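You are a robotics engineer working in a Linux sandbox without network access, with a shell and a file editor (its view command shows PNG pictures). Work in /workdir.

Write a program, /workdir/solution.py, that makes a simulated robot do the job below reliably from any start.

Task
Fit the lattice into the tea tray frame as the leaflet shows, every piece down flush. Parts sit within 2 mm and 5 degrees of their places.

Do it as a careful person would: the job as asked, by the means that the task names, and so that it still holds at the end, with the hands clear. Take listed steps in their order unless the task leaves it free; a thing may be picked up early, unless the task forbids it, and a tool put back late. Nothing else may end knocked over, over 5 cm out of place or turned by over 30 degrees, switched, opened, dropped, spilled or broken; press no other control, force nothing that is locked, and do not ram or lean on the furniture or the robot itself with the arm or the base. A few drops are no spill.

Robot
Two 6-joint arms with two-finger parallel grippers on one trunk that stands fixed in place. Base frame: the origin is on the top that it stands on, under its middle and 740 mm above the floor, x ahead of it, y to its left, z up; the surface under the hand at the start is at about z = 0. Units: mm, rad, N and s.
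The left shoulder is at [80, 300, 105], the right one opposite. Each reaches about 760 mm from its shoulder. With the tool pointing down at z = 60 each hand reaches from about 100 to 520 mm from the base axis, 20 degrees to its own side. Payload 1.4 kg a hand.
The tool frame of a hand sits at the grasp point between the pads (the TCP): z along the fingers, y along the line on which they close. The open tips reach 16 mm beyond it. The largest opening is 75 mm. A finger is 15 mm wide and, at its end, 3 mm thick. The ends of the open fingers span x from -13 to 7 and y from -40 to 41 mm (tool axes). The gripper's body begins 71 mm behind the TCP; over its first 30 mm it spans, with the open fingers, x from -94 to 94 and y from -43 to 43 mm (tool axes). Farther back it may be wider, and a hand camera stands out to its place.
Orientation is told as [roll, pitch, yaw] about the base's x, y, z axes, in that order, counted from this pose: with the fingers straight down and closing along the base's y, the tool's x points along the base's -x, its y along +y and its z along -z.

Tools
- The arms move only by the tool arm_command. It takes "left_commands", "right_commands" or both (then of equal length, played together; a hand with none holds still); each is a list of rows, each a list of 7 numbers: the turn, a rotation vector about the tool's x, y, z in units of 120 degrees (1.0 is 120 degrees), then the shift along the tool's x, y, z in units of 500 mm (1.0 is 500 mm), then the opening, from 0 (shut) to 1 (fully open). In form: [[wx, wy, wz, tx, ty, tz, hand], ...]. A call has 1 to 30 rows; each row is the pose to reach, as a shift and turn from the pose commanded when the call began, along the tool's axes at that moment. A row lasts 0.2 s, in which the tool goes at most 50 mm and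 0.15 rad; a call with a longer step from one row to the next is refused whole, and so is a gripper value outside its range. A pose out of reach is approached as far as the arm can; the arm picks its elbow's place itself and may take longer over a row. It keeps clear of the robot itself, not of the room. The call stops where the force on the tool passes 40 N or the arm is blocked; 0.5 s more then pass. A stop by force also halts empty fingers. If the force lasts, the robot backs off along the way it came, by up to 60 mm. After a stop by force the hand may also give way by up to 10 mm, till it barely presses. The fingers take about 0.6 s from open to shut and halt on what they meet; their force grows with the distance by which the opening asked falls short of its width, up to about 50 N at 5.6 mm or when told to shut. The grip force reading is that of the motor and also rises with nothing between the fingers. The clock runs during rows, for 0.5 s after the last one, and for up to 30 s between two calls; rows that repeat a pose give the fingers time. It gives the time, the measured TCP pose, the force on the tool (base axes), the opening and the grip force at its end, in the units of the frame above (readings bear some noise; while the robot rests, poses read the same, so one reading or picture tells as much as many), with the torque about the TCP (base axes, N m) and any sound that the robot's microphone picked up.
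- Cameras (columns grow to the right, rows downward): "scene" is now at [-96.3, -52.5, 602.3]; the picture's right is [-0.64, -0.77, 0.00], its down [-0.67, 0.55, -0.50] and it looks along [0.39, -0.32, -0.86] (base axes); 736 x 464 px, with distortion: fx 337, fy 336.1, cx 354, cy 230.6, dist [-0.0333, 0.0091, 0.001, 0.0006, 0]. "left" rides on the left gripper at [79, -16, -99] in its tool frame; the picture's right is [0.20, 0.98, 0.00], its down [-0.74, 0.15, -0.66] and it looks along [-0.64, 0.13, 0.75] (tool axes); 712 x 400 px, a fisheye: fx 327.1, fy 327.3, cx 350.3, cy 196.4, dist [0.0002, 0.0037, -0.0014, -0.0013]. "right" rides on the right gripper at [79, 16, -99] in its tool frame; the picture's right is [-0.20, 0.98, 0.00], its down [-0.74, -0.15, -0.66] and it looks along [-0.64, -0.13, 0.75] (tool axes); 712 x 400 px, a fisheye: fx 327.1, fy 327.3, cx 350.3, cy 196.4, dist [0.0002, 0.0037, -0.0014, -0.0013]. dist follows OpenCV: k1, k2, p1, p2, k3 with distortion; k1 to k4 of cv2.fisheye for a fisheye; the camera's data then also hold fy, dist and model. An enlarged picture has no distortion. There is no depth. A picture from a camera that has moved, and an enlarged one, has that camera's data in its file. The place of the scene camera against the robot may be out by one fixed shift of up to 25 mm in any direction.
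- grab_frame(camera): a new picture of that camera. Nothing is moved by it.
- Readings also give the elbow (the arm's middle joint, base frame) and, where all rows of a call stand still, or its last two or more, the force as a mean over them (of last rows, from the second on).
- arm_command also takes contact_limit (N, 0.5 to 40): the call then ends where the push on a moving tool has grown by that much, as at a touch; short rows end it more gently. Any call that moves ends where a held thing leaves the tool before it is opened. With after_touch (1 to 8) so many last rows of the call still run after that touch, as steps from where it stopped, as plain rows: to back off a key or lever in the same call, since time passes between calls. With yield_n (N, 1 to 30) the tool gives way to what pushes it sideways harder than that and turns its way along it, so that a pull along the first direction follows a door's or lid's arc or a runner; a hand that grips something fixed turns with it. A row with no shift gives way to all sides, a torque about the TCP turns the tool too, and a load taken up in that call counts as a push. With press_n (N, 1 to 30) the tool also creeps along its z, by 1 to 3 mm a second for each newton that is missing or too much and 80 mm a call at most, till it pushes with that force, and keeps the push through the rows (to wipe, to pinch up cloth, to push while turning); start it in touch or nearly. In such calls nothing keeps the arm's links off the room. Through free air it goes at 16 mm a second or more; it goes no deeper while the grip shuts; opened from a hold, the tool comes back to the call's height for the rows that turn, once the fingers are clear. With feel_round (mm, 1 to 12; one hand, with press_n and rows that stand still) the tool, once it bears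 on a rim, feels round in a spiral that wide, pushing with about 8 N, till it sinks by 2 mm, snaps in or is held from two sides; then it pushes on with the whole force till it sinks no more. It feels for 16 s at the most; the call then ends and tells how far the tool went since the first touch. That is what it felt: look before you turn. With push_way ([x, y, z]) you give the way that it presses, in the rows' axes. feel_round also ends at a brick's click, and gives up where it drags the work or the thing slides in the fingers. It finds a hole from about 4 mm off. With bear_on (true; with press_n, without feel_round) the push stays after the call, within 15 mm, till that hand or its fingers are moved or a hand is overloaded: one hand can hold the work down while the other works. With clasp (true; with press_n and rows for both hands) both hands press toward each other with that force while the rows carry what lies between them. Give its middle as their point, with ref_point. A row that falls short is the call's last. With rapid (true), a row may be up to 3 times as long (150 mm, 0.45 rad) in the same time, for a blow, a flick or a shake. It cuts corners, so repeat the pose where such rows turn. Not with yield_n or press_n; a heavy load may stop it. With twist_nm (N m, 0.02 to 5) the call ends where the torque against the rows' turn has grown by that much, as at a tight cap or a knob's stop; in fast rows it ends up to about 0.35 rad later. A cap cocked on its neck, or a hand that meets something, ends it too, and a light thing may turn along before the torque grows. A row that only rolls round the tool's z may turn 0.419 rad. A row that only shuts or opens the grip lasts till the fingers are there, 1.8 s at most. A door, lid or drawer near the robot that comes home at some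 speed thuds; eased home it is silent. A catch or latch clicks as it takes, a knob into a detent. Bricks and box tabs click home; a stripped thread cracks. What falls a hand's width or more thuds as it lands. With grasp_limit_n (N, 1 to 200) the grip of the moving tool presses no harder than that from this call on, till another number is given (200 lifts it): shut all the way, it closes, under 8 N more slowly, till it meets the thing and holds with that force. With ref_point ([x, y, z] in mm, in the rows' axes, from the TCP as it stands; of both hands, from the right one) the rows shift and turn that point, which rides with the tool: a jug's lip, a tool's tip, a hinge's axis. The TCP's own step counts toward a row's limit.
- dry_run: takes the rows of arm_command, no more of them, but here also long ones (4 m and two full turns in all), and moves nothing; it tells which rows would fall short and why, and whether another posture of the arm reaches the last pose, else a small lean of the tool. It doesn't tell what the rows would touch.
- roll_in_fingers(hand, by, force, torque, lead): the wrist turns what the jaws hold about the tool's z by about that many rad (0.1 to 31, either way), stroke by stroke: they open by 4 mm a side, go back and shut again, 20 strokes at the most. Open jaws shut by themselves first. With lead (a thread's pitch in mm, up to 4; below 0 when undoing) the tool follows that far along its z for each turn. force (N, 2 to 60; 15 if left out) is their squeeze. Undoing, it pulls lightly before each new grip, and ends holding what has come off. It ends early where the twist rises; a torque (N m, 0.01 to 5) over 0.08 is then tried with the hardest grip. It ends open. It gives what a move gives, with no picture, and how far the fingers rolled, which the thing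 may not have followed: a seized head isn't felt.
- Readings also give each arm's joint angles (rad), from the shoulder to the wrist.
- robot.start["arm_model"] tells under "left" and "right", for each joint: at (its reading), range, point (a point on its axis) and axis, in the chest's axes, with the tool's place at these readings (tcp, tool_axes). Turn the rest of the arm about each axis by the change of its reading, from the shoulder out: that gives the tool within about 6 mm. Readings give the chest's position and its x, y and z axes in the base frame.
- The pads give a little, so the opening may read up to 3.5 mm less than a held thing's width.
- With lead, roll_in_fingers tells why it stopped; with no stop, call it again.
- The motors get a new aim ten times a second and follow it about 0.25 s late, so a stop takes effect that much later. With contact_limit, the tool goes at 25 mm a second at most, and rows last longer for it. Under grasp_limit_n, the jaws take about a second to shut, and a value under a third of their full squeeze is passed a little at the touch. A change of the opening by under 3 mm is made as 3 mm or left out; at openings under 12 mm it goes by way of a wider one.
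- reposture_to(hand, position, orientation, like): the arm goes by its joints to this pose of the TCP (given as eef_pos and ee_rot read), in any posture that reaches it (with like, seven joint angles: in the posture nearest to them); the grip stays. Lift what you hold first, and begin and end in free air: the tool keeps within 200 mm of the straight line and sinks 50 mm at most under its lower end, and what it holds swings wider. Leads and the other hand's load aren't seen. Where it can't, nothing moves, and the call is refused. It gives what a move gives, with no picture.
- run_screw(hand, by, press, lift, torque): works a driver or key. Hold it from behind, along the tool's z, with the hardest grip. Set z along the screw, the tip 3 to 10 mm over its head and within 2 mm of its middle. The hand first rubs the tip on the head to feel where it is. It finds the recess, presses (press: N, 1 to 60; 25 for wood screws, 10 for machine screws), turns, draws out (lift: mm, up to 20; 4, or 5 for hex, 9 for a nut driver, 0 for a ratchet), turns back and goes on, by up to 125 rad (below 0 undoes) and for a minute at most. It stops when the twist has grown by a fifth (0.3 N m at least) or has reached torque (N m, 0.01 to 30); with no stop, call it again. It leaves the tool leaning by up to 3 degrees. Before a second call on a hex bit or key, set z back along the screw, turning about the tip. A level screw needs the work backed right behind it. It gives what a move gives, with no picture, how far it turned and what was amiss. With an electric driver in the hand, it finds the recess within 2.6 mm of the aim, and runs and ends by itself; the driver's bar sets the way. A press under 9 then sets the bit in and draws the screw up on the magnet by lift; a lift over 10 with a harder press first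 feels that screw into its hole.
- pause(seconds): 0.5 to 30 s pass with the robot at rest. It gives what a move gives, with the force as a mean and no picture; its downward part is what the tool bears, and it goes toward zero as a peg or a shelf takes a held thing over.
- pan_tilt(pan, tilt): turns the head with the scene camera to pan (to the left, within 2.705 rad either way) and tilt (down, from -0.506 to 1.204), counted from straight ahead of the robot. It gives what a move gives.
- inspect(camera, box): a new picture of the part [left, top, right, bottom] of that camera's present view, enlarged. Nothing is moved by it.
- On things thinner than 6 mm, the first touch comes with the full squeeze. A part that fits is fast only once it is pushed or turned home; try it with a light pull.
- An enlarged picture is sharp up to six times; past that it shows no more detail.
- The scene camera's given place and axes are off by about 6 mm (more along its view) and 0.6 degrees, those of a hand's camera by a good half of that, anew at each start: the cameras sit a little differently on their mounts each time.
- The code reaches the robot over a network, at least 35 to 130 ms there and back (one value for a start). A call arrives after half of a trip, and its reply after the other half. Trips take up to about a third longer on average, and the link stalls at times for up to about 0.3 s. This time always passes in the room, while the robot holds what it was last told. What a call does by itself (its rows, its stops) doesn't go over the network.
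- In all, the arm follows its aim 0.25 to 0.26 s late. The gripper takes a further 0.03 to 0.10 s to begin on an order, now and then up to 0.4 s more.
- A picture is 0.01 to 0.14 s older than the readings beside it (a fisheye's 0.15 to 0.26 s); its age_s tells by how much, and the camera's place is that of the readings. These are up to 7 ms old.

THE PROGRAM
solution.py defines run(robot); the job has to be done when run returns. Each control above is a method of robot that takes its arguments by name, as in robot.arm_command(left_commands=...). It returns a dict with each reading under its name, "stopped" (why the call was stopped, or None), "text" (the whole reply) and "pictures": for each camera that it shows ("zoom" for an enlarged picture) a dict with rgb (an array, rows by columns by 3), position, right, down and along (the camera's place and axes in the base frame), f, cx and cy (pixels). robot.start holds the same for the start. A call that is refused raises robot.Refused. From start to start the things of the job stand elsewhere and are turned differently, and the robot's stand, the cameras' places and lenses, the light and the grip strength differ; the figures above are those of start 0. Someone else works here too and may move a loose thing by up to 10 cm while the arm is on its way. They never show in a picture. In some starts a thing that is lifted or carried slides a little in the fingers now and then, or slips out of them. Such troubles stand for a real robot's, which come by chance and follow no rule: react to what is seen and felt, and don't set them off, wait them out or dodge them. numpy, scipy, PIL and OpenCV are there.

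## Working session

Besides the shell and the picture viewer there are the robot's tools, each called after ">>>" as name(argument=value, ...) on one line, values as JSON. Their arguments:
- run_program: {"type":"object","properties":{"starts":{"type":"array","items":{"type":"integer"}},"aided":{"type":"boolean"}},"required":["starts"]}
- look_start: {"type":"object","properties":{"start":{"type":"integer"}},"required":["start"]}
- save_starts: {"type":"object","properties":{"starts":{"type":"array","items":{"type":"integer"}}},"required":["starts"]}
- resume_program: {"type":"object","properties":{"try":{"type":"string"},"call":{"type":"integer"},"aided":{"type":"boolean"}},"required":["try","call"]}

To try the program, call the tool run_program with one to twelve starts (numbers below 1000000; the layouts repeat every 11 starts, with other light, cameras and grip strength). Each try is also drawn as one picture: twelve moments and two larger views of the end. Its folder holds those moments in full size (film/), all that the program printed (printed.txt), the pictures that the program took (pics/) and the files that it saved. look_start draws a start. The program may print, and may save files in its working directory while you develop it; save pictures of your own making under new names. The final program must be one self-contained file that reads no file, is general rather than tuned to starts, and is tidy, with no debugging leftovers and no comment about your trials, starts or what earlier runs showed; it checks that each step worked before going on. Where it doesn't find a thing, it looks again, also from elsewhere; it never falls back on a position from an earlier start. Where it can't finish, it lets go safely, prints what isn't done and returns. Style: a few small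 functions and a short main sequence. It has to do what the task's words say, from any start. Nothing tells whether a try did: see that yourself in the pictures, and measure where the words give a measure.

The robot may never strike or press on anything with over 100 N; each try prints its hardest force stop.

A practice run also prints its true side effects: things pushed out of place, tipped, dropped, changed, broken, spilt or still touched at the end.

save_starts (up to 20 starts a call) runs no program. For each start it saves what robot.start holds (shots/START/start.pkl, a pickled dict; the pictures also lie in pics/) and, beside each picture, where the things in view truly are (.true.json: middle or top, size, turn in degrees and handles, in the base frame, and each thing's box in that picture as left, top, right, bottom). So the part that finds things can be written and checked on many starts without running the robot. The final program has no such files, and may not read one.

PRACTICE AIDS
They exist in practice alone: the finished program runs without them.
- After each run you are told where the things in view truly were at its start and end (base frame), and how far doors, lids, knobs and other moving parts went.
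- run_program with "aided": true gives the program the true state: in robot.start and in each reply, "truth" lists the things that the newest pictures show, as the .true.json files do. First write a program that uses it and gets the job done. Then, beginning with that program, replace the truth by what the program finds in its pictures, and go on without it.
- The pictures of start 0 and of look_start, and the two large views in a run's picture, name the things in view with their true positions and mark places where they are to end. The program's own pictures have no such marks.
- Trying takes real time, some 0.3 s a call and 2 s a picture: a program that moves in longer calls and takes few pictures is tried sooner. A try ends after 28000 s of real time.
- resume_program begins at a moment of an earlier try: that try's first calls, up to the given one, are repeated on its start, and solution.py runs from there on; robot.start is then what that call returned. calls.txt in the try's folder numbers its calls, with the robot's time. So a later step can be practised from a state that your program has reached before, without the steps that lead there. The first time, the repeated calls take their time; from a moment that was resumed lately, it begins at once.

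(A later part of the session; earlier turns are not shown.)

>>> run_program(starts=[22,23,24,25], aided=true)

```text
start 22: the program ran to its end; ended at 513 s after 317 calls; force stops 0; side effects: lattice low0 is still touched; picture: runs/019_start22/film.png
truly, at the start (base frame, mm): tea tray frame middle [320.0, -300.0, 21.0], turned -90.0 degrees; maple lattice strip middle [353.0, 44.0, 18.0], turned -180.0 degrees; maple lattice strip middle [280.0, -5.0, 18.0], turned 0.0 degrees; maple lattice strip middle [280.0, -50.0, 18.0], turned 0.0 degrees; padauk lattice strip middle [280.0, -550.0, 18.0], turned 0.0 degrees; padauk lattice strip middle [280.0, -595.0, 18.0], turned 0.0 degrees; padauk lattice strip middle [382.0, -628.0, 18.0], turned 176.0 degrees; walnut diagonal middle [84.0, -121.0, 9.0], turned -121.0 degrees; walnut diagonal middle [142.0, -377.0, 9.0], turned 45.0 degrees; walnut diagonal middle [144.0, -503.0, 14.0], turned -172.0 degrees; walnut diagonal middle [205.0, -460.0, 18.0], turned 0.0 degrees; walnut diagonal middle [295.0, -95.0, 18.0], turned 0.0 degrees; walnut diagonal middle [295.0, -140.0, 18.0], turned 0.0 degrees; walnut diagonal middle [295.0, -505.0, 18.0], turned 0.0 degrees; walnut diagonal middle [333.0, -672.0, 18.0], turned -151.0 degrees; mdf backing board middle [430.0, 250.0, 9.0], turned -90.0 degrees
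truly, at the end (base frame, mm): tea tray frame middle [320.0, -300.0, 21.0], turned -90.0 degrees; maple lattice strip middle [140.0, -514.0, 139.0], turned 25.0 degrees; maple lattice strip middle [280.0, -5.0, 18.0], turned 0.0 degrees; maple lattice strip middle [280.0, -50.0, 18.0], turned 0.0 degrees; padauk lattice strip middle [280.0, -550.0, 18.0], turned 0.0 degrees; padauk lattice strip middle [280.0, -595.0, 18.0], turned 0.0 degrees; padauk lattice strip middle [382.0, -628.0, 18.0], turned 176.0 degrees; walnut diagonal middle [84.0, -121.0, 9.0], turned -121.0 degrees; walnut diagonal middle [142.0, -378.0, 8.0], turned 45.0 degrees; walnut diagonal middle [205.0, -460.0, 18.0], turned 0.0 degrees; walnut diagonal middle [295.0, -95.0, 18.0], turned 0.0 degrees; walnut diagonal middle [295.0, -140.0, 18.0], turned 0.0 degrees; walnut diagonal middle [295.0, -505.0, 18.0], turned 0.0 degrees; walnut diagonal middle [333.0, -672.0, 18.0], turned -151.0 degrees; mdf backing board middle [430.0, 250.0, 9.0], turned -90.0 degrees; lattice tray job board middle [320.0, -300.0, 5.0], turned -90.0 degrees

start 23: the program ran to its end; ended at 712 s after 484 calls; force stops 0; side effects: none; picture: runs/019_start23/film.png
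truly, at the start (base frame, mm): tea tray frame middle [320.0, -300.0, 21.0], turned -90.0 degrees; maple lattice strip middle [280.0, 40.0, 18.0], turned 0.0 degrees; maple lattice strip middle [280.0, -5.0, 18.0], turned 0.0 degrees; maple lattice strip middle [280.0, -50.0, 18.0], turned 0.0 degrees; padauk lattice strip middle [280.0, -550.0, 18.0], turned 0.0 degrees; padauk lattice strip middle [365.0, -590.0, 18.0], turned -9.0 degrees; padauk lattice strip middle [280.0, -640.0, 18.0], turned 0.0 degrees; walnut diagonal middle [145.0, -93.0, 14.0], turned -30.0 degrees; walnut diagonal middle [151.0, -178.0, 15.0], turned -161.0 degrees; walnut diagonal middle [259.0, -503.0, 18.0], turned 23.0 degrees; walnut diagonal middle [166.0, -503.0, 18.0], turned 8.0 degrees; walnut diagonal middle [295.0, -95.0, 18.0], turned 0.0 degrees; walnut diagonal middle [295.0, -140.0, 18.0], turned 0.0 degrees; walnut diagonal middle [353.0, -714.0, 10.0], turned -122.0 degrees; walnut diagonal middle [295.0, -460.0, 18.0], turned 0.0 degrees; mdf backing board middle [430.0, 250.0, 9.0], turned -90.0 degrees
truly, at the end (base frame, mm):

start 24: the program ran to its end; ended at 899 s after 976 calls; force stops 0; side effects: none; picture: runs/019_start24/film.png
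truly, at the start (base frame, mm): tea tray frame middle [320.0, -300.0, 21.0], turned -90.0 degrees; maple lattice strip middle [361.0, 42.0, 18.0], turned -176.0 degrees; maple lattice strip middle [280.0, -5.0, 18.0], turned 0.0 degrees; maple lattice strip middle [323.0, -48.0, 18.0], turned -4.0 degrees; padauk lattice strip middle [344.0, -570.0, 18.0], turned 1.0 degrees; padauk lattice strip middle [280.0, -595.0, 18.0], turned 0.0 degrees; padauk lattice strip middle [304.0, -692.0, 18.0], turned -162.0 degrees; walnut diagonal middle [155.0, -110.0, 16.0], turned 3.0 degrees; walnut diagonal middle [148.0, -209.0, 10.0], turned -50.0 degrees; walnut diagonal middle [182.0, -469.0, 18.0], turned -53.0 degrees; walnut diagonal middle [70.0, -472.0, 9.0], turned -135.0 degrees; walnut diagonal middle [295.0, -95.0, 18.0], turned 0.0 degrees; walnut diagonal middle [295.0, -140.0, 18.0], turned 0.0 degrees; walnut diagonal middle [295.0, -505.0, 18.0], turned 0.0 degrees; walnut diagonal middle [295.0, -460.0, 18.0], turned 0.0 degrees; mdf backing board middle [430.0, 250.0, 9.0], turned -90.0 degrees
truly, at the end (base frame, mm): tea tray frame middle [320.0, -300.0, 21.0], turned -90.0 degrees; maple lattice strip middle [269.0, -300.0, 23.0], turned 90.0 degrees; maple lattice strip middle [320.0, -300.0, 23.0], turned -90.0 degrees; maple lattice strip middle [371.0, -300.0, 23.0], turned -90.0 degrees; padauk lattice strip middle [320.0, -249.0, 23.0], turned 0.0 degrees; padauk lattice strip middle [320.0, -300.0, 23.0], turned 0.0 degrees; padauk lattice strip middle [320.0, -351.0, 23.0], turned -180.0 degrees; walnut diagonal middle [244.0, -274.0, 23.0], turned 45.0 degrees; walnut diagonal middle [148.0, -209.0, 10.0], turned -50.0 degrees; walnut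 diagonal middle [244.0, -325.0, 23.0], turned -45.0 degrees; walnut diagonal middle [295.0, -224.0, 23.0], turned 45.0 degrees; walnut diagonal middle [397.0, -326.0, 23.0], turned 45.0 degrees; walnut diagonal middle [346.0, -223.0, 23.0], turned -46.0 degrees; walnut diagonal middle [345.0, -376.0, 23.0], turned 45.0 degrees; walnut diagonal middle [397.0, -275.0, 23.0], turned -45.0 degrees; mdf backing board middle [430.0, 250.0, 9.0], turned -90.0 degrees

start 25: the program ran to its end; ended at 674 s after 495 calls; force stops 0; side effects: none; picture: runs/019_start25/film.png
truly, at the start (base frame, mm): tea tray frame middle [320.0, -300.0, 21.0], turned -90.0 degrees; maple lattice strip middle [360.0, 40.0, 18.0], turned -178.0 degrees; maple lattice strip middle [280.0, -5.0, 18.0], turned 0.0 degrees; maple lattice strip middle [280.0, -50.0, 18.0], turned 0.0 degrees; padauk lattice strip middle [280.0, -550.0, 18.0], turned 0.0 degrees; padauk lattice strip middle [280.0, -595.0, 18.0], turned 0.0 degrees; padauk lattice strip middle [280.0, -640.0, 18.0], turned 0.0 degrees; walnut diagonal middle [91.0, -83.0, 9.0], turned 132.0 degrees; walnut diagonal middle [205.0, -505.0, 18.0], turned 0.0 degrees; walnut diagonal middle [169.0, -469.0, 18.0], turned 179.0 degrees; walnut diagonal middle [295.0, -95.0, 18.0], turned 0.0 degrees; walnut diagonal middle [295.0, -140.0, 18.0], turned 0.0 degrees; walnut diagonal middle [287.0, -684.0, 18.0], turned 12.0 degrees; walnut diagonal middle [295.0, -460.0, 18.0], turned 0.0 degrees; mdf backing board middle [430.0, 250.0, 9.0], turned -90.0 degrees; lattice tray job board middle [320.0, -300.0, 5.0], turned -90.0 degrees
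truly, at the end (base frame, mm): tea tray frame middle [320.0, -300.0, 21.0], turned -90.0 degrees; maple lattice strip middle [371.0, -300.0, 23.0], turned 90.0 degrees; maple lattice strip middle [269.0, -300.0, 23.0], turned 90.0 degrees; maple lattice strip middle [320.0, -300.0, 23.0], turned -90.0 degrees; padauk lattice strip middle [320.0, -351.0, 23.0], turned 0.0 degrees; padauk lattice strip middle [320.0, -300.0, 23.0], turned 0.0 degrees; padauk lattice strip middle [320.0, -249.0, 23.0], turned 0.0 degrees; walnut diagonal middle [91.0, -83.0, 9.0], turned 132.0 degrees; walnut diagonal middle [159.0, -406.0, 17.0], turned -160.0 degrees; walnut diagonal middle [314.0, -508.0, 18.0], turned -38.0 degrees; walnut diagonal middle [169.0, -469.0, 18.0], turned 179.0 degrees; walnut diagonal middle [295.0, -95.0, 18.0], turned 0.0 degrees; walnut diagonal middle [295.0, -140.0, 18.0], turned 0.0 degrees; walnut diagonal middle [287.0, -684.0, 18.0], turned 12.0 degrees; walnut diagonal middle [397.0, -274.0, 23.0], turned -44.0 degrees; mdf backing board middle [430.0, 250.0, 9.0], turned -90.0 degrees
```

```bash
cd /workdir; cut -c1-210 runs/019_start22/out.txt | head -40; echo; tail -12 runs/019_start22/out.txt | cut -c1-200
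```

```text
  45.5 cal [7, 14] [ 312.3  -300.99   32.  ] [-0.07 -0.09  0.58  1.06 -0.18 -1.64  0.5  -0.18  1.51  0.46] [-1.63 -2.85  1.35]
  45.5 survey 14 w(146,-502,14 yaw8 p11 r0) frame (320,-300,32 yaw0 p0 r0)
  45.5  plan sides tool (328,43,33 yaw1 p-0 r0) open 27.0 cost 2.2 dry 0
  70.4  see 0 maple (353,44,18 yaw1 p-0 r0) -> (355,43,18 yaw0 p-0 r0) 0.93 -> (354,43,18 yaw0 p0 r0) TRUE [353  44  18] yaw-180 tilt0
  70.4  plan sides tool (328,43,33 yaw0 p0 r0) open 27.0 cost 2.2 dry 0
  80.6  held w 8.0 [ 25.96   0.   -12.49   0.    -0.22   0.  ]
  88.7  hover 1 err [ 2.63  1.45 33.3  -0.34  1.36  0.59] held [ 26.71   0.57 -12.56  -0.25   1.14   0.37] h0.79/126 f1.00/298
  92.7  hover 2 err [-7.62 -0.21 29.32 -0.52  7.62 -1.04] held [19.98  1.27 -9.82 -0.56  8.73 -0.71] h0.76/143 f1.00/295
  96.7  lined [ 0.   -0.18 20.42 -0.03 -0.17 -0.15]
 111.6  seat 3 ends [-16.94   0.3 ] s0.81/172 f0.99/324 TRUE [ 371 -294   32] yaw-90 tilt5
 111.6  PRESS
 121.8  seat 4 ends [-16.15   1.51] s0.87/170 f1.00/326 TRUE [ 371 -294   32] yaw-90 tilt5
 121.8  PRESS
 133.0  seat 5 ends [-15.75   1.54] s0.83/172 f1.00/326 TRUE [ 372 -294   32] yaw-90 tilt5
 133.0  plan sides tool (371,-276,33 yaw-90 p-5 r-0) open 27.1 cost 2.2 dry 3
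 141.1  see 6 maple (371,-300,16 yaw90 p5 r-0) -> (370,-294,20 yaw90 p1 r-0) 0.95 -> (373,-294,31 yaw91 p7 r-0) TRUE [ 372 -294   32] yaw-90 tilt5
 141.1  plan sides tool (373,-321,42 yaw91 p7 r0) open 27.0 cost 2.2 dry 0
 149.8  see 7 maple (373,-294,31 yaw91 p7 r-0) -> (372,-293,31 yaw90 p8 r-0) 0.85 -> (372,-294,33 yaw90 p9 r0) TRUE [ 372 -294   32] yaw-90 tilt5
 149.8  plan sides tool (372,-322,44 yaw90 p9 r0) open 27.0 cost 2.2 dry 0
 158.2  held w 8.0 [ 25.34   0.   -13.15   0.    -0.11   0.  ]
 162.6  hover 8 err [ 0.86  1.23 33.25 -0.24  1.46  0.35] held [ 25.85   0.2  -13.15   0.01   1.52   0.25] h0.77/130 f1.00/299
 166.2  hover 9 err [-6.41  1.3  26.45 -0.27  7.97 -1.15] held [ 19.37   1.15 -10.53  -0.48   9.56  -0.82] h0.75/146 f1.00/292
 170.0  lined [ 0.23  0.75 20.12 -0.07  0.06 -0.1 ]
 184.5  seat 10 ends [-6.86  0.04] s0.79/175 f1.00/323 TRUE [ 373 -293   32] yaw-88 tilt5
 184.5  PRESS
 194.8  seat 11 ends [-6.29  0.49] s0.85/175 f0.99/323 TRUE [ 374 -293   32] yaw-88 tilt5
 194.8  PRESS
 205.8  seat 12 ends [-5.98  1.02] s0.81/175 f1.00/326 TRUE [ 374 -293   32] yaw-88 tilt5
 205.8  plan sides tool (371,-326,35 yaw90 p2 r0) open 27.3 cost 2.2 dry 3
 208.5  see 13 maple (371,-300,21 yaw90 p2 r-1) -> (376,-291,21 yaw91 p2 r0) 0.83 -> (376,-291,21 yaw91 p2 r0) TRUE [ 374 -293   32] yaw-88 tilt5
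 208.5  plan sides tool (376,-317,35 yaw91 p2 r0) open 27.0 cost 2.2 dry 0
 217.3  held w 8.4 [ 26.38   0.   -14.65   0.    -0.26   0.  ]
 221.6  hover 14 err [-6.73  0.48 39.19 -0.38  8.45 -2.1 ] held [20.75 -0.47 -7.56 -0.21  7.87 -1.93] h0.67/130 f1.00/300
 226.0  hover 15 err [ 0.58 -0.22 26.38  0.19  0.34 -0.  ] held [20.48 -0.51 -7.15 -0.28  8.03 -2.02] h0.67/129 f1.00/283
 229.6  lined [ 0.66  0.43 19.39  0.03 -0.24  0.08]
 244.0  seat 16 ends [-16.56  -6.77] s0.82/178 f1.00/328 TRUE [ 369 -294   33] yaw-89 tilt5
 244.0  PRESS
 254.2  seat 17 ends None s0.04/173 f1.00/325 TRUE [ 360 -294   28] yaw-97 tilt91
 254.2  plan sides tool (371,-326,47 yaw90 p0 r0) open 27.0 cost 2.2 dry 2
 257.7  see 18 maple (371,-300,32 yaw90 p0 r-0) -> (361,-296,36 yaw84 p-1 r90) 0.91 -> (361,-296,36 yaw84 p-1 r90) TRUE [ 360 -294   28] yaw-97 tilt91

  File "/workdir/dev/tracer.py", line 17, in g
    r=f(*a,**k)
  File "/workdir/dev/core.py", line 1297, in fit_piece
    survey(job)
    ~~~~~~^^^^^
  File "/workdir/dev/tracer.py", line 18, in g
    if after: after(r,*a,**k)
              ~~~~~^^^^^^^^^^
  File "/workdir/dev/tracer.py", line 59, in sv
    if job.surveys>=S.get('most',6): raise KeyboardInterrupt
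                                     ^^^^^^^^^^^^^^^^^^^^^^^
KeyboardInterrupt
```

```bash
cd /workdir && python - <<'E'
import cv2,numpy as np
ims=[cv2.imread(f'runs/019_start22/{n}.jpg') for n in ('d001_hover','d002_hover','d003_seat')]
cv2.imwrite('pics/m.png',np.hstack([ims[0][:,330:730],ims[1][:,330:730],ims[2][:,100:900]]))
E
for s in 23 24 25; do echo == $s; grep -c . runs/019_start$s/out.txt; grep -E "DONE|FAILED|Look|LATT|PRESS|NONE|held\? False|rest|STOP|SOUND|Error|All|Not" runs/019_start$s/out.txt | cut -c1-150 | awk '/DONE/{printf "%s%s ",substr($3,1,1),$4; next}{print ""; printf "%s",$0}' | head -40; done
```

```text
== 23
147
m1 m2 m3 p4 p5 p6 w7 w8 w9 w10 w11 w12 w13 
 622.6  rest (335,-110,28 yaw35 p0 r0) piece (335,-110,14 yaw35 p-0 r-90)
 651.7  rest (325,-105,31 yaw-25 p45 r0) piece (335,-110,18 yaw65 p0 r-174)w14 
All pieces are fitted and flush.== 24
175
m1 m2 m3 p4 p5 p6 
 346.1  ON LATTICEw7 w8 
 445.2  ON LATTICEw9 w10 w11 w12 w13 
 638.4   STOP stopped in row 21 (right hand): the arm was blocked (arm near the robot's body); the commanded pose is now the measured one ["right join
Looking again: the arm was stopped on its way.
 705.9  plan NONE (148,-210,9 yaw131 p-10 r90) dry 81
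Looking again: no walnut piece can be grasped.
 751.2  plan NONE (148,-210,9 yaw130 p-10 r90) dry 76
Looking again: no walnut piece can be grasped.
 800.2  plan NONE (148,-210,9 yaw131 p-10 r90) dry 85
Looking again: no walnut piece can be grasped.
 849.2  plan NONE (149,-210,9 yaw131 p-11 r90) dry 82
Looking again: no walnut piece can be grasped.== 25
162
m1 m2 m3 p4 p5 p6 
 385.3  PRESS
 395.6  PRESS
 412.2  plan NONE (399,-282,13 yaw-39 p-0 r90) dry 0
 444.9  ON LATTICE
 461.4  ON LATTICE
 477.1  ON LATTICE
 492.5  ON LATTICE
 508.2  ON LATTICE
 523.6  ON LATTICE
 538.9  ON LATTICE
 554.4  ON LATTICE
 569.5  ON LATTICE
 585.9  ON LATTICE
 601.2  ON LATTICE
 616.6  ON LATTICE
 631.9  ON LATTICE
 647.1  ON LATTICE
 662.6  ON LATTICE
 662.6 FAILED walnut 6 real 633
Not fitted: walnut, walnut, walnut, walnut, walnut, walnut, walnut, walnut
 662.6  rest (315,-508,34 yaw-38 p0 r0) piece (315,-508,18 yaw-38 p0 r-0)
```

View /workdir/pics/m.png

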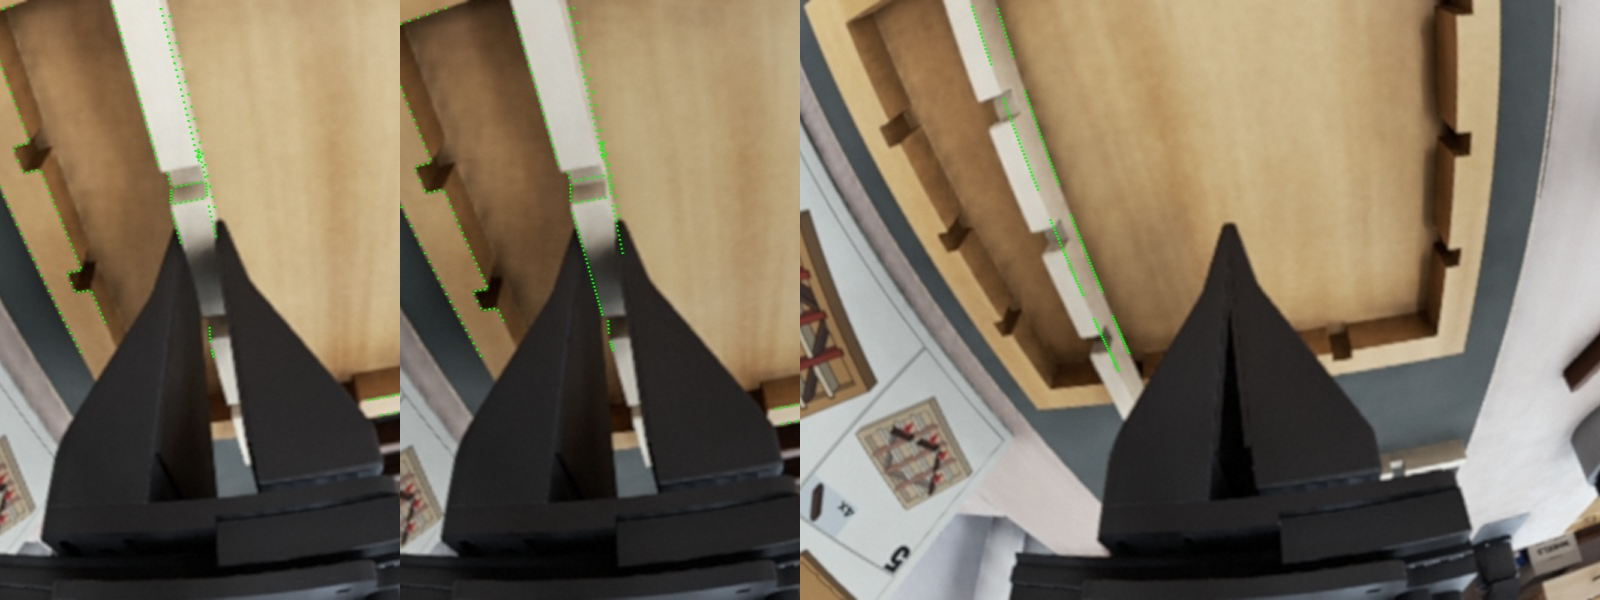

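```bash
cd /workdir && sed -n '/DONE padauk 6/,$p' runs/019_start25/out.txt | cut -c1-170 | head -20; echo; grep -B4 -A7 "ON LATT" runs/019_start24/out.txt | cut -c1-150 | grep -v plan; grep -B3 "STOP" runs/019_start24/out.txt | cut -c1-170; echo; for s in 23 24 25; do grep " seat" runs/019_start$s/out.txt | sed -E 's/.*ends *(\[[^]]*\]|None) (s[0-9.]*).*/\1\2/' | tr -s ' ' | tr '\n' ' '; echo; done
```

```text
 349.0 DONE padauk 6 real 319
 349.0  plan sides tool (295,-460,33 yaw0 p0 r0) open 27.0 cost 2.2 dry 1
 352.8  see 28 walnut (296,-460,18 yaw-180 p-0 r0) -> (295,-459,18 yaw179 p0 r0) 0.78 -> (296,-460,18 yaw179 p-0 r0) TRUE [ 295 -460   18] yaw0 tilt0
 352.8  plan sides tool (296,-460,33 yaw-1 p0 r0) open 27.0 cost 2.2 dry 0
 362.2  held w 7.8 [ -0.28   0.   -14.83   0.    -0.18   0.  ]
 367.2  held? True h0.72/135 [ -0.56  -0.2  -15.39  -0.26   0.11  -0.06] 29
 370.2  hover 30 err [ 0.06 -0.33 32.35  0.03  0.54 -0.11] held [ -0.56  -0.2  -15.39  -0.26   0.11  -0.06] h0.72/135 f0.99/855
 373.4  hover 31 err [-0.86 -0.56 24.87 -0.26  0.07  0.17] held [ -0.56  -0.2  -15.39  -0.26   0.11  -0.06] h0.72/135 f1.00/849
 376.9  lined [ 0.11 -0.23 20.23  0.03 -0.03 -0.12]
 385.3  seat 32 ends [0.53 2.46] s0.85/80 f0.99/905 TRUE [ 396 -275   23] yaw-45 tilt0
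 385.3  PRESS
 395.6  seat 33 ends [0.19 2.18] s0.75/80 f0.99/915 TRUE [ 396 -274   23] yaw-45 tilt0
 395.6  PRESS
 407.9  seat 34 ends [-0.    1.84] s0.76/80 f1.00/920 TRUE [ 396 -274   23] yaw-45 tilt0
 407.9  plan sides tool (397,-274,38 yaw-45 p2 r0) open 17.0 cost 5.0 dry 0
 412.2  see 35 walnut (397,-274,23 yaw-45 p2 r0) -> (401,-279,14 yaw-39 p1 r90) 0.75 -> (399,-282,13 yaw-39 p-0 r90) TRUE [ 396 -274   23] yaw-45 tilt0
 412.2  plan NONE (399,-282,13 yaw-39 p-0 r90) dry 0
 412.2  plan sides tool (205,-505,33 yaw-1 p0 r0) open 27.0 cost 2.2 dry 1
 419.4  see 36 walnut (205,-505,18 yaw-1 p0 r0) -> (207,-505,18 yaw-0 p-0 r0) 0.89 -> (206,-505,18 yaw-0 p0 r0) TRUE [ 205 -505   18] yaw0 tilt0
 419.4  plan sides tool (206,-505,33 yaw-0 p0 r0) open 27.0 cost 2.2 dry 1

 330.3  held? True h0.88/130 [ -0.3    0.16 -12.63  -0.05  -0.03   0.04] 25
 336.6  hover 26 err [-1.47 -0.74 34.03 -0.03 -0.43  0.33] held [ -0.3    0.16 -12.63  -0.05  -0.03   0.04] h0.88/130 f1.00/805
 340.1  hover 27 err [ 0.56  0.36 25.25 -0.07  0.1  -0.05] held [ -0.3    0.16 -12.63  -0.05  -0.03   0.04] h0.88/130 f0.99/784
 343.3  lined [-0.12 -0.37 19.67 -0.07  0.03  0.07]
 346.1  ON LATTICE
 352.2  held? True h0.91/130 [ -0.46   0.23 -12.15  -0.12  -0.17   0.06] 28
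 358.6  hover 29 err [ 0.28  0.38 33.16 -0.05 -0.47  0.49] held [ -0.46   0.23 -12.15  -0.12  -0.17   0.06] h0.91/130 f0.99/793
 362.0  hover 30 err [ 0.25  0.52 24.76 -0.07  0.08  0.07] held [ -0.46   0.23 -12.15  -0.12  -0.17   0.06] h0.91/130 f1.00/782
 365.2  lined [-0.34  0.58 19.56 -0.17 -0.04 -0.05]
 374.5  seat 31 ends [-0.3   0.14] s0.79/80 f1.00/838 TRUE [ 397 -275   23] yaw-45 tilt0
 374.5 DONE walnut 7 real 345
--
 429.8  held? True h0.93/123 [  2.22   0.15 -12.12  -0.04  -0.07  -0.06] 38
 435.8  hover 39 err [-0.21  1.   33.44  0.13 -0.08  0.45] held [  2.22   0.15 -12.12  -0.04  -0.07  -0.06] h0.93/123 f0.98/830
 439.2  hover 40 err [ 0.44  0.45 25.15  0.22  0.07 -0.11] held [  2.22   0.15 -12.12  -0.04  -0.07  -0.06] h0.93/123 f0.98/822
 442.4  lined [-0.19  0.68 19.83 -0.06  0.05  0.12]
 445.2  ON LATTICE
 450.2  held? True h0.93/123 [  2.11   0.2  -11.76  -0.08  -0.26  -0.06] 41
 456.5  hover 42 err [ 0.36  0.31 31.48 -0.28 -0.39  0.46] held [  2.11   0.2  -11.76  -0.08  -0.26  -0.06] h0.93/123 f0.98/827
 459.9  hover 43 err [ 0.53  0.09 26.21  0.34  0.13 -0.03] held [  2.11   0.2  -11.76  -0.08  -0.26  -0.06] h0.93/123 f0.98/821
 463.3  lined [ 0.94  0.82 20.21 -0.05 -0.02  0.04]
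 472.8  seat 44 ends [-0.83 -0.23] s0.88/80 f1.00/1100 TRUE [ 346 -223   23] yaw-46 tilt0
 472.8 DONE walnut 9 real 436
 638.4  seat 64 ends [0.99 0.59] s0.93/80 f1.00/831 TRUE [ 295 -224   23] yaw45 tilt0
 638.4 DONE walnut 13 real 585
 638.4  plan sides tool (147,-208,24 yaw-48 p11 r0) open 26.0 cost 29.7 dry 6
 638.4   STOP stopped in row 21 (right hand): the arm was blocked (arm near the robot's body); the commanded pose is now the measured one ["right joints allow a turn abou

[0.38 0.56]s1.00 [0.07 0.18]s0.99 [0.39 0.21]s1.00 [0.21 0.58]s0.92 [-0.39 0.23]s0.94 [0.18 0.44]s0.93 [0.33 0.27]s0.75 [-0.41 -0.66]s0.93 [-0.25 -0.5 ]s0.82 [-0.25 0.89]s0.89 [-0.49 -0.89]s0.93 [-0.22 0.82]s0.90 [-0.34 -0.31]s0.94 [ 0.22 -0.46]s0.74 
[ 0.07 -0.06]s1.00 [0.03 0.32]s1.00 [ 0.58 -0.14]s1.00 [0.16 0.45]s0.93 [-0.06 0.19]s0.93 [-0.18 0.33]s0.92 [-0.3 0.14]s0.79 [0.54 0.34]s0.86 [-0.83 -0.23]s0.88 [-0.52 -0.77]s0.88 [0.65 0.09]s0.93 [-0.44 -0.64]s0.86 [0.99 0.59]s0.93 
[0.82 0.43]s1.00 [ 0.21 -0.02]s1.00 [-0.54 19.16]s1.00 [0.1 1.09]s1.00 [0.29 0.17]s0.98 [-0.12 0.46]s0.97 [-0.66 -0.07]s0.97 [0.53 2.46]s0.85 [0.19 2.18]s0.75 [-0. 1.84]s0.76 
```

```bash
cd /workdir && grep "STOP" runs/019_start24/out.txt | cut -c1-700; grep -n "638\.[0-9] s" -A3 runs/019_start24/calls.txt | cut -c1-260 | tail -8; grep -A12 "DONE maple 2" runs/019_start25/out.txt | cut -c1-170; cat runs/009_start10/out.txt | head -30 | cut -c1-150
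```

```text
 638.4   STOP stopped in row 21 (right hand): the arm was blocked (arm near the robot's body); the commanded pose is now the measured one ["right joints allow a turn about the tool's z of: [0.175, -1.571]", 'stops so far: 1', "stopped in row 21 (right hand): the arm was blocked (arm near the robot's body); the commanded pose is now the measured one"]
433:433 638.4 s arm_command
434:434 638.5 s grab_frame
435-435 639.7 s dry_run
436-436 639.9 s dry_run
437-437 640.0 s dry_run
 148.4 DONE maple 2 real 154
 148.4  plan sides tool (254,-5,33 yaw-0 p0 r0) open 27.0 cost 2.2 dry 0
 155.3  see 8 maple (280,-5,18 yaw-0 p0 r0) -> (280,-5,18 yaw-0 p-0 r0) 0.95 -> (280,-5,18 yaw-0 p0 r0) TRUE [280  -5  18] yaw0 tilt0
 155.3  plan sides tool (255,-5,33 yaw-0 p0 r0) open 27.0 cost 2.2 dry 0
 164.0  held w 8.1 [ 26.16   0.   -12.82   0.    -0.19   0.  ]
 172.2  hover 9 err [ 0.11  1.36 33.88  0.03 -0.35 -0.16] held [ 26.14   0.24 -12.61   0.3   -0.05   0.16] h0.88/145 f1.00/592
 175.8  hover 10 err [-0.25 -0.68 24.64  0.18  0.01  0.08] held [ 26.     0.29 -12.34   0.29  -0.09   0.18] h0.87/145 f1.00/583
 179.0  lined [ 0.98  0.43 20.41 -0.05  0.1   0.02]
 193.1  seat 11 ends [-0.54 19.16] s1.00/178 f0.97/600 TRUE [ 269 -298   32] yaw90 tilt5
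 193.1  plan sides tool (269,-326,45 yaw90 p6 r0) open 27.2 cost 2.2 dry 3
 196.9  see 12 maple (269,-299,33 yaw90 p6 r-1) -> (270,-296,33 yaw90 p9 r0) 0.89 -> (269,-301,33 yaw91 p9 r-0) TRUE [ 269 -298   32] yaw90 tilt5
 196.9  plan sides tool (270,-329,44 yaw91 p9 r0) open 27.0 cost 2.2 dry 1
 205.4  held w 8.1 [ 25.54   0.   -13.34   0.    -0.02   0.  ]
  0 -30  275F 205F 110F 115b 125b 130b 160b 180b 205b 205b 175b 150b 120b 110b 115F 205F 275F
  0 -15  275F 110b 110b 120b 120b 115b 125b 170b 200b 200b 175b 120b 115b 110b 110b 115b 275F
  0   0  125b 115b 115b 110b 105b  95b 110b 135b 165b 165b 155b 125b 100b 105b 105b 115b 130b
  0  15  130b 115b 105b  95b  80b  70b  85b 110b 130b 135b 135b 125b 100b  90b 100b 110b 135b
  0  30  135b 110b  90b  70b  ok   ok   70b  85b  95b 105b 105b 110b 105b  95b  85b 110b 145b
-15 -30  275F 205F 135b 140b 140b 155b 185b 205b 205b 185b 155b 115b  95b  90b  95F 205F 275F
-15 -15  275F 140b 140b 140b 135b 130b 170b 200b 200b 175b 115b 100b  95b  90b  85b  90b 105b
-15   0  150b 140b 135b 130b 115b 120b 140b 165b 165b 150b 115b  85b  85b  85b  85b  90b 100b
-15  15  155b 135b 125b 110b  90b 105b 120b 135b 135b 120b 105b  85b  70b  75b  80b  85b 115b
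-15  30  155b 130b 110b  90b  85b  90b 100b 100b 100b  90b  85b  80b  75b  65b  65b  85b 115b
 15 -30  275F 205F  90F  90b 100b 115b 130b 175b 185b 205b 205b 185b 165b 135b 135b 205F 275F
 15 -15  100b  90b  85b  90b  95b 100b 100b 110b 180b 205b 205b 175b 130b 135b 135b 140b 275F
 15   0  100b  90b  90b  90b  85b  80b  80b 100b 145b 175b 180b 165b 135b 125b 130b 140b 160b
 15  15  110b  90b  85b  75b  70b  ok   ok   65b 110b 140b 150b 155b 140b 115b 120b 135b 155b
 15  30  110b  85b  65b  ok   ok   ok   ok   ok   80b 105b 120b 135b 140b 130b 115b 135b 160b
43.22297382354736
right hand would fall short: row 11, 12, 13, 14, 15, 16, 17, 18, 19, 20, 21, 22, 23, 24, 25, 26, 27, 28, 29, 30 (row 11: the arm would meet the robot'
```

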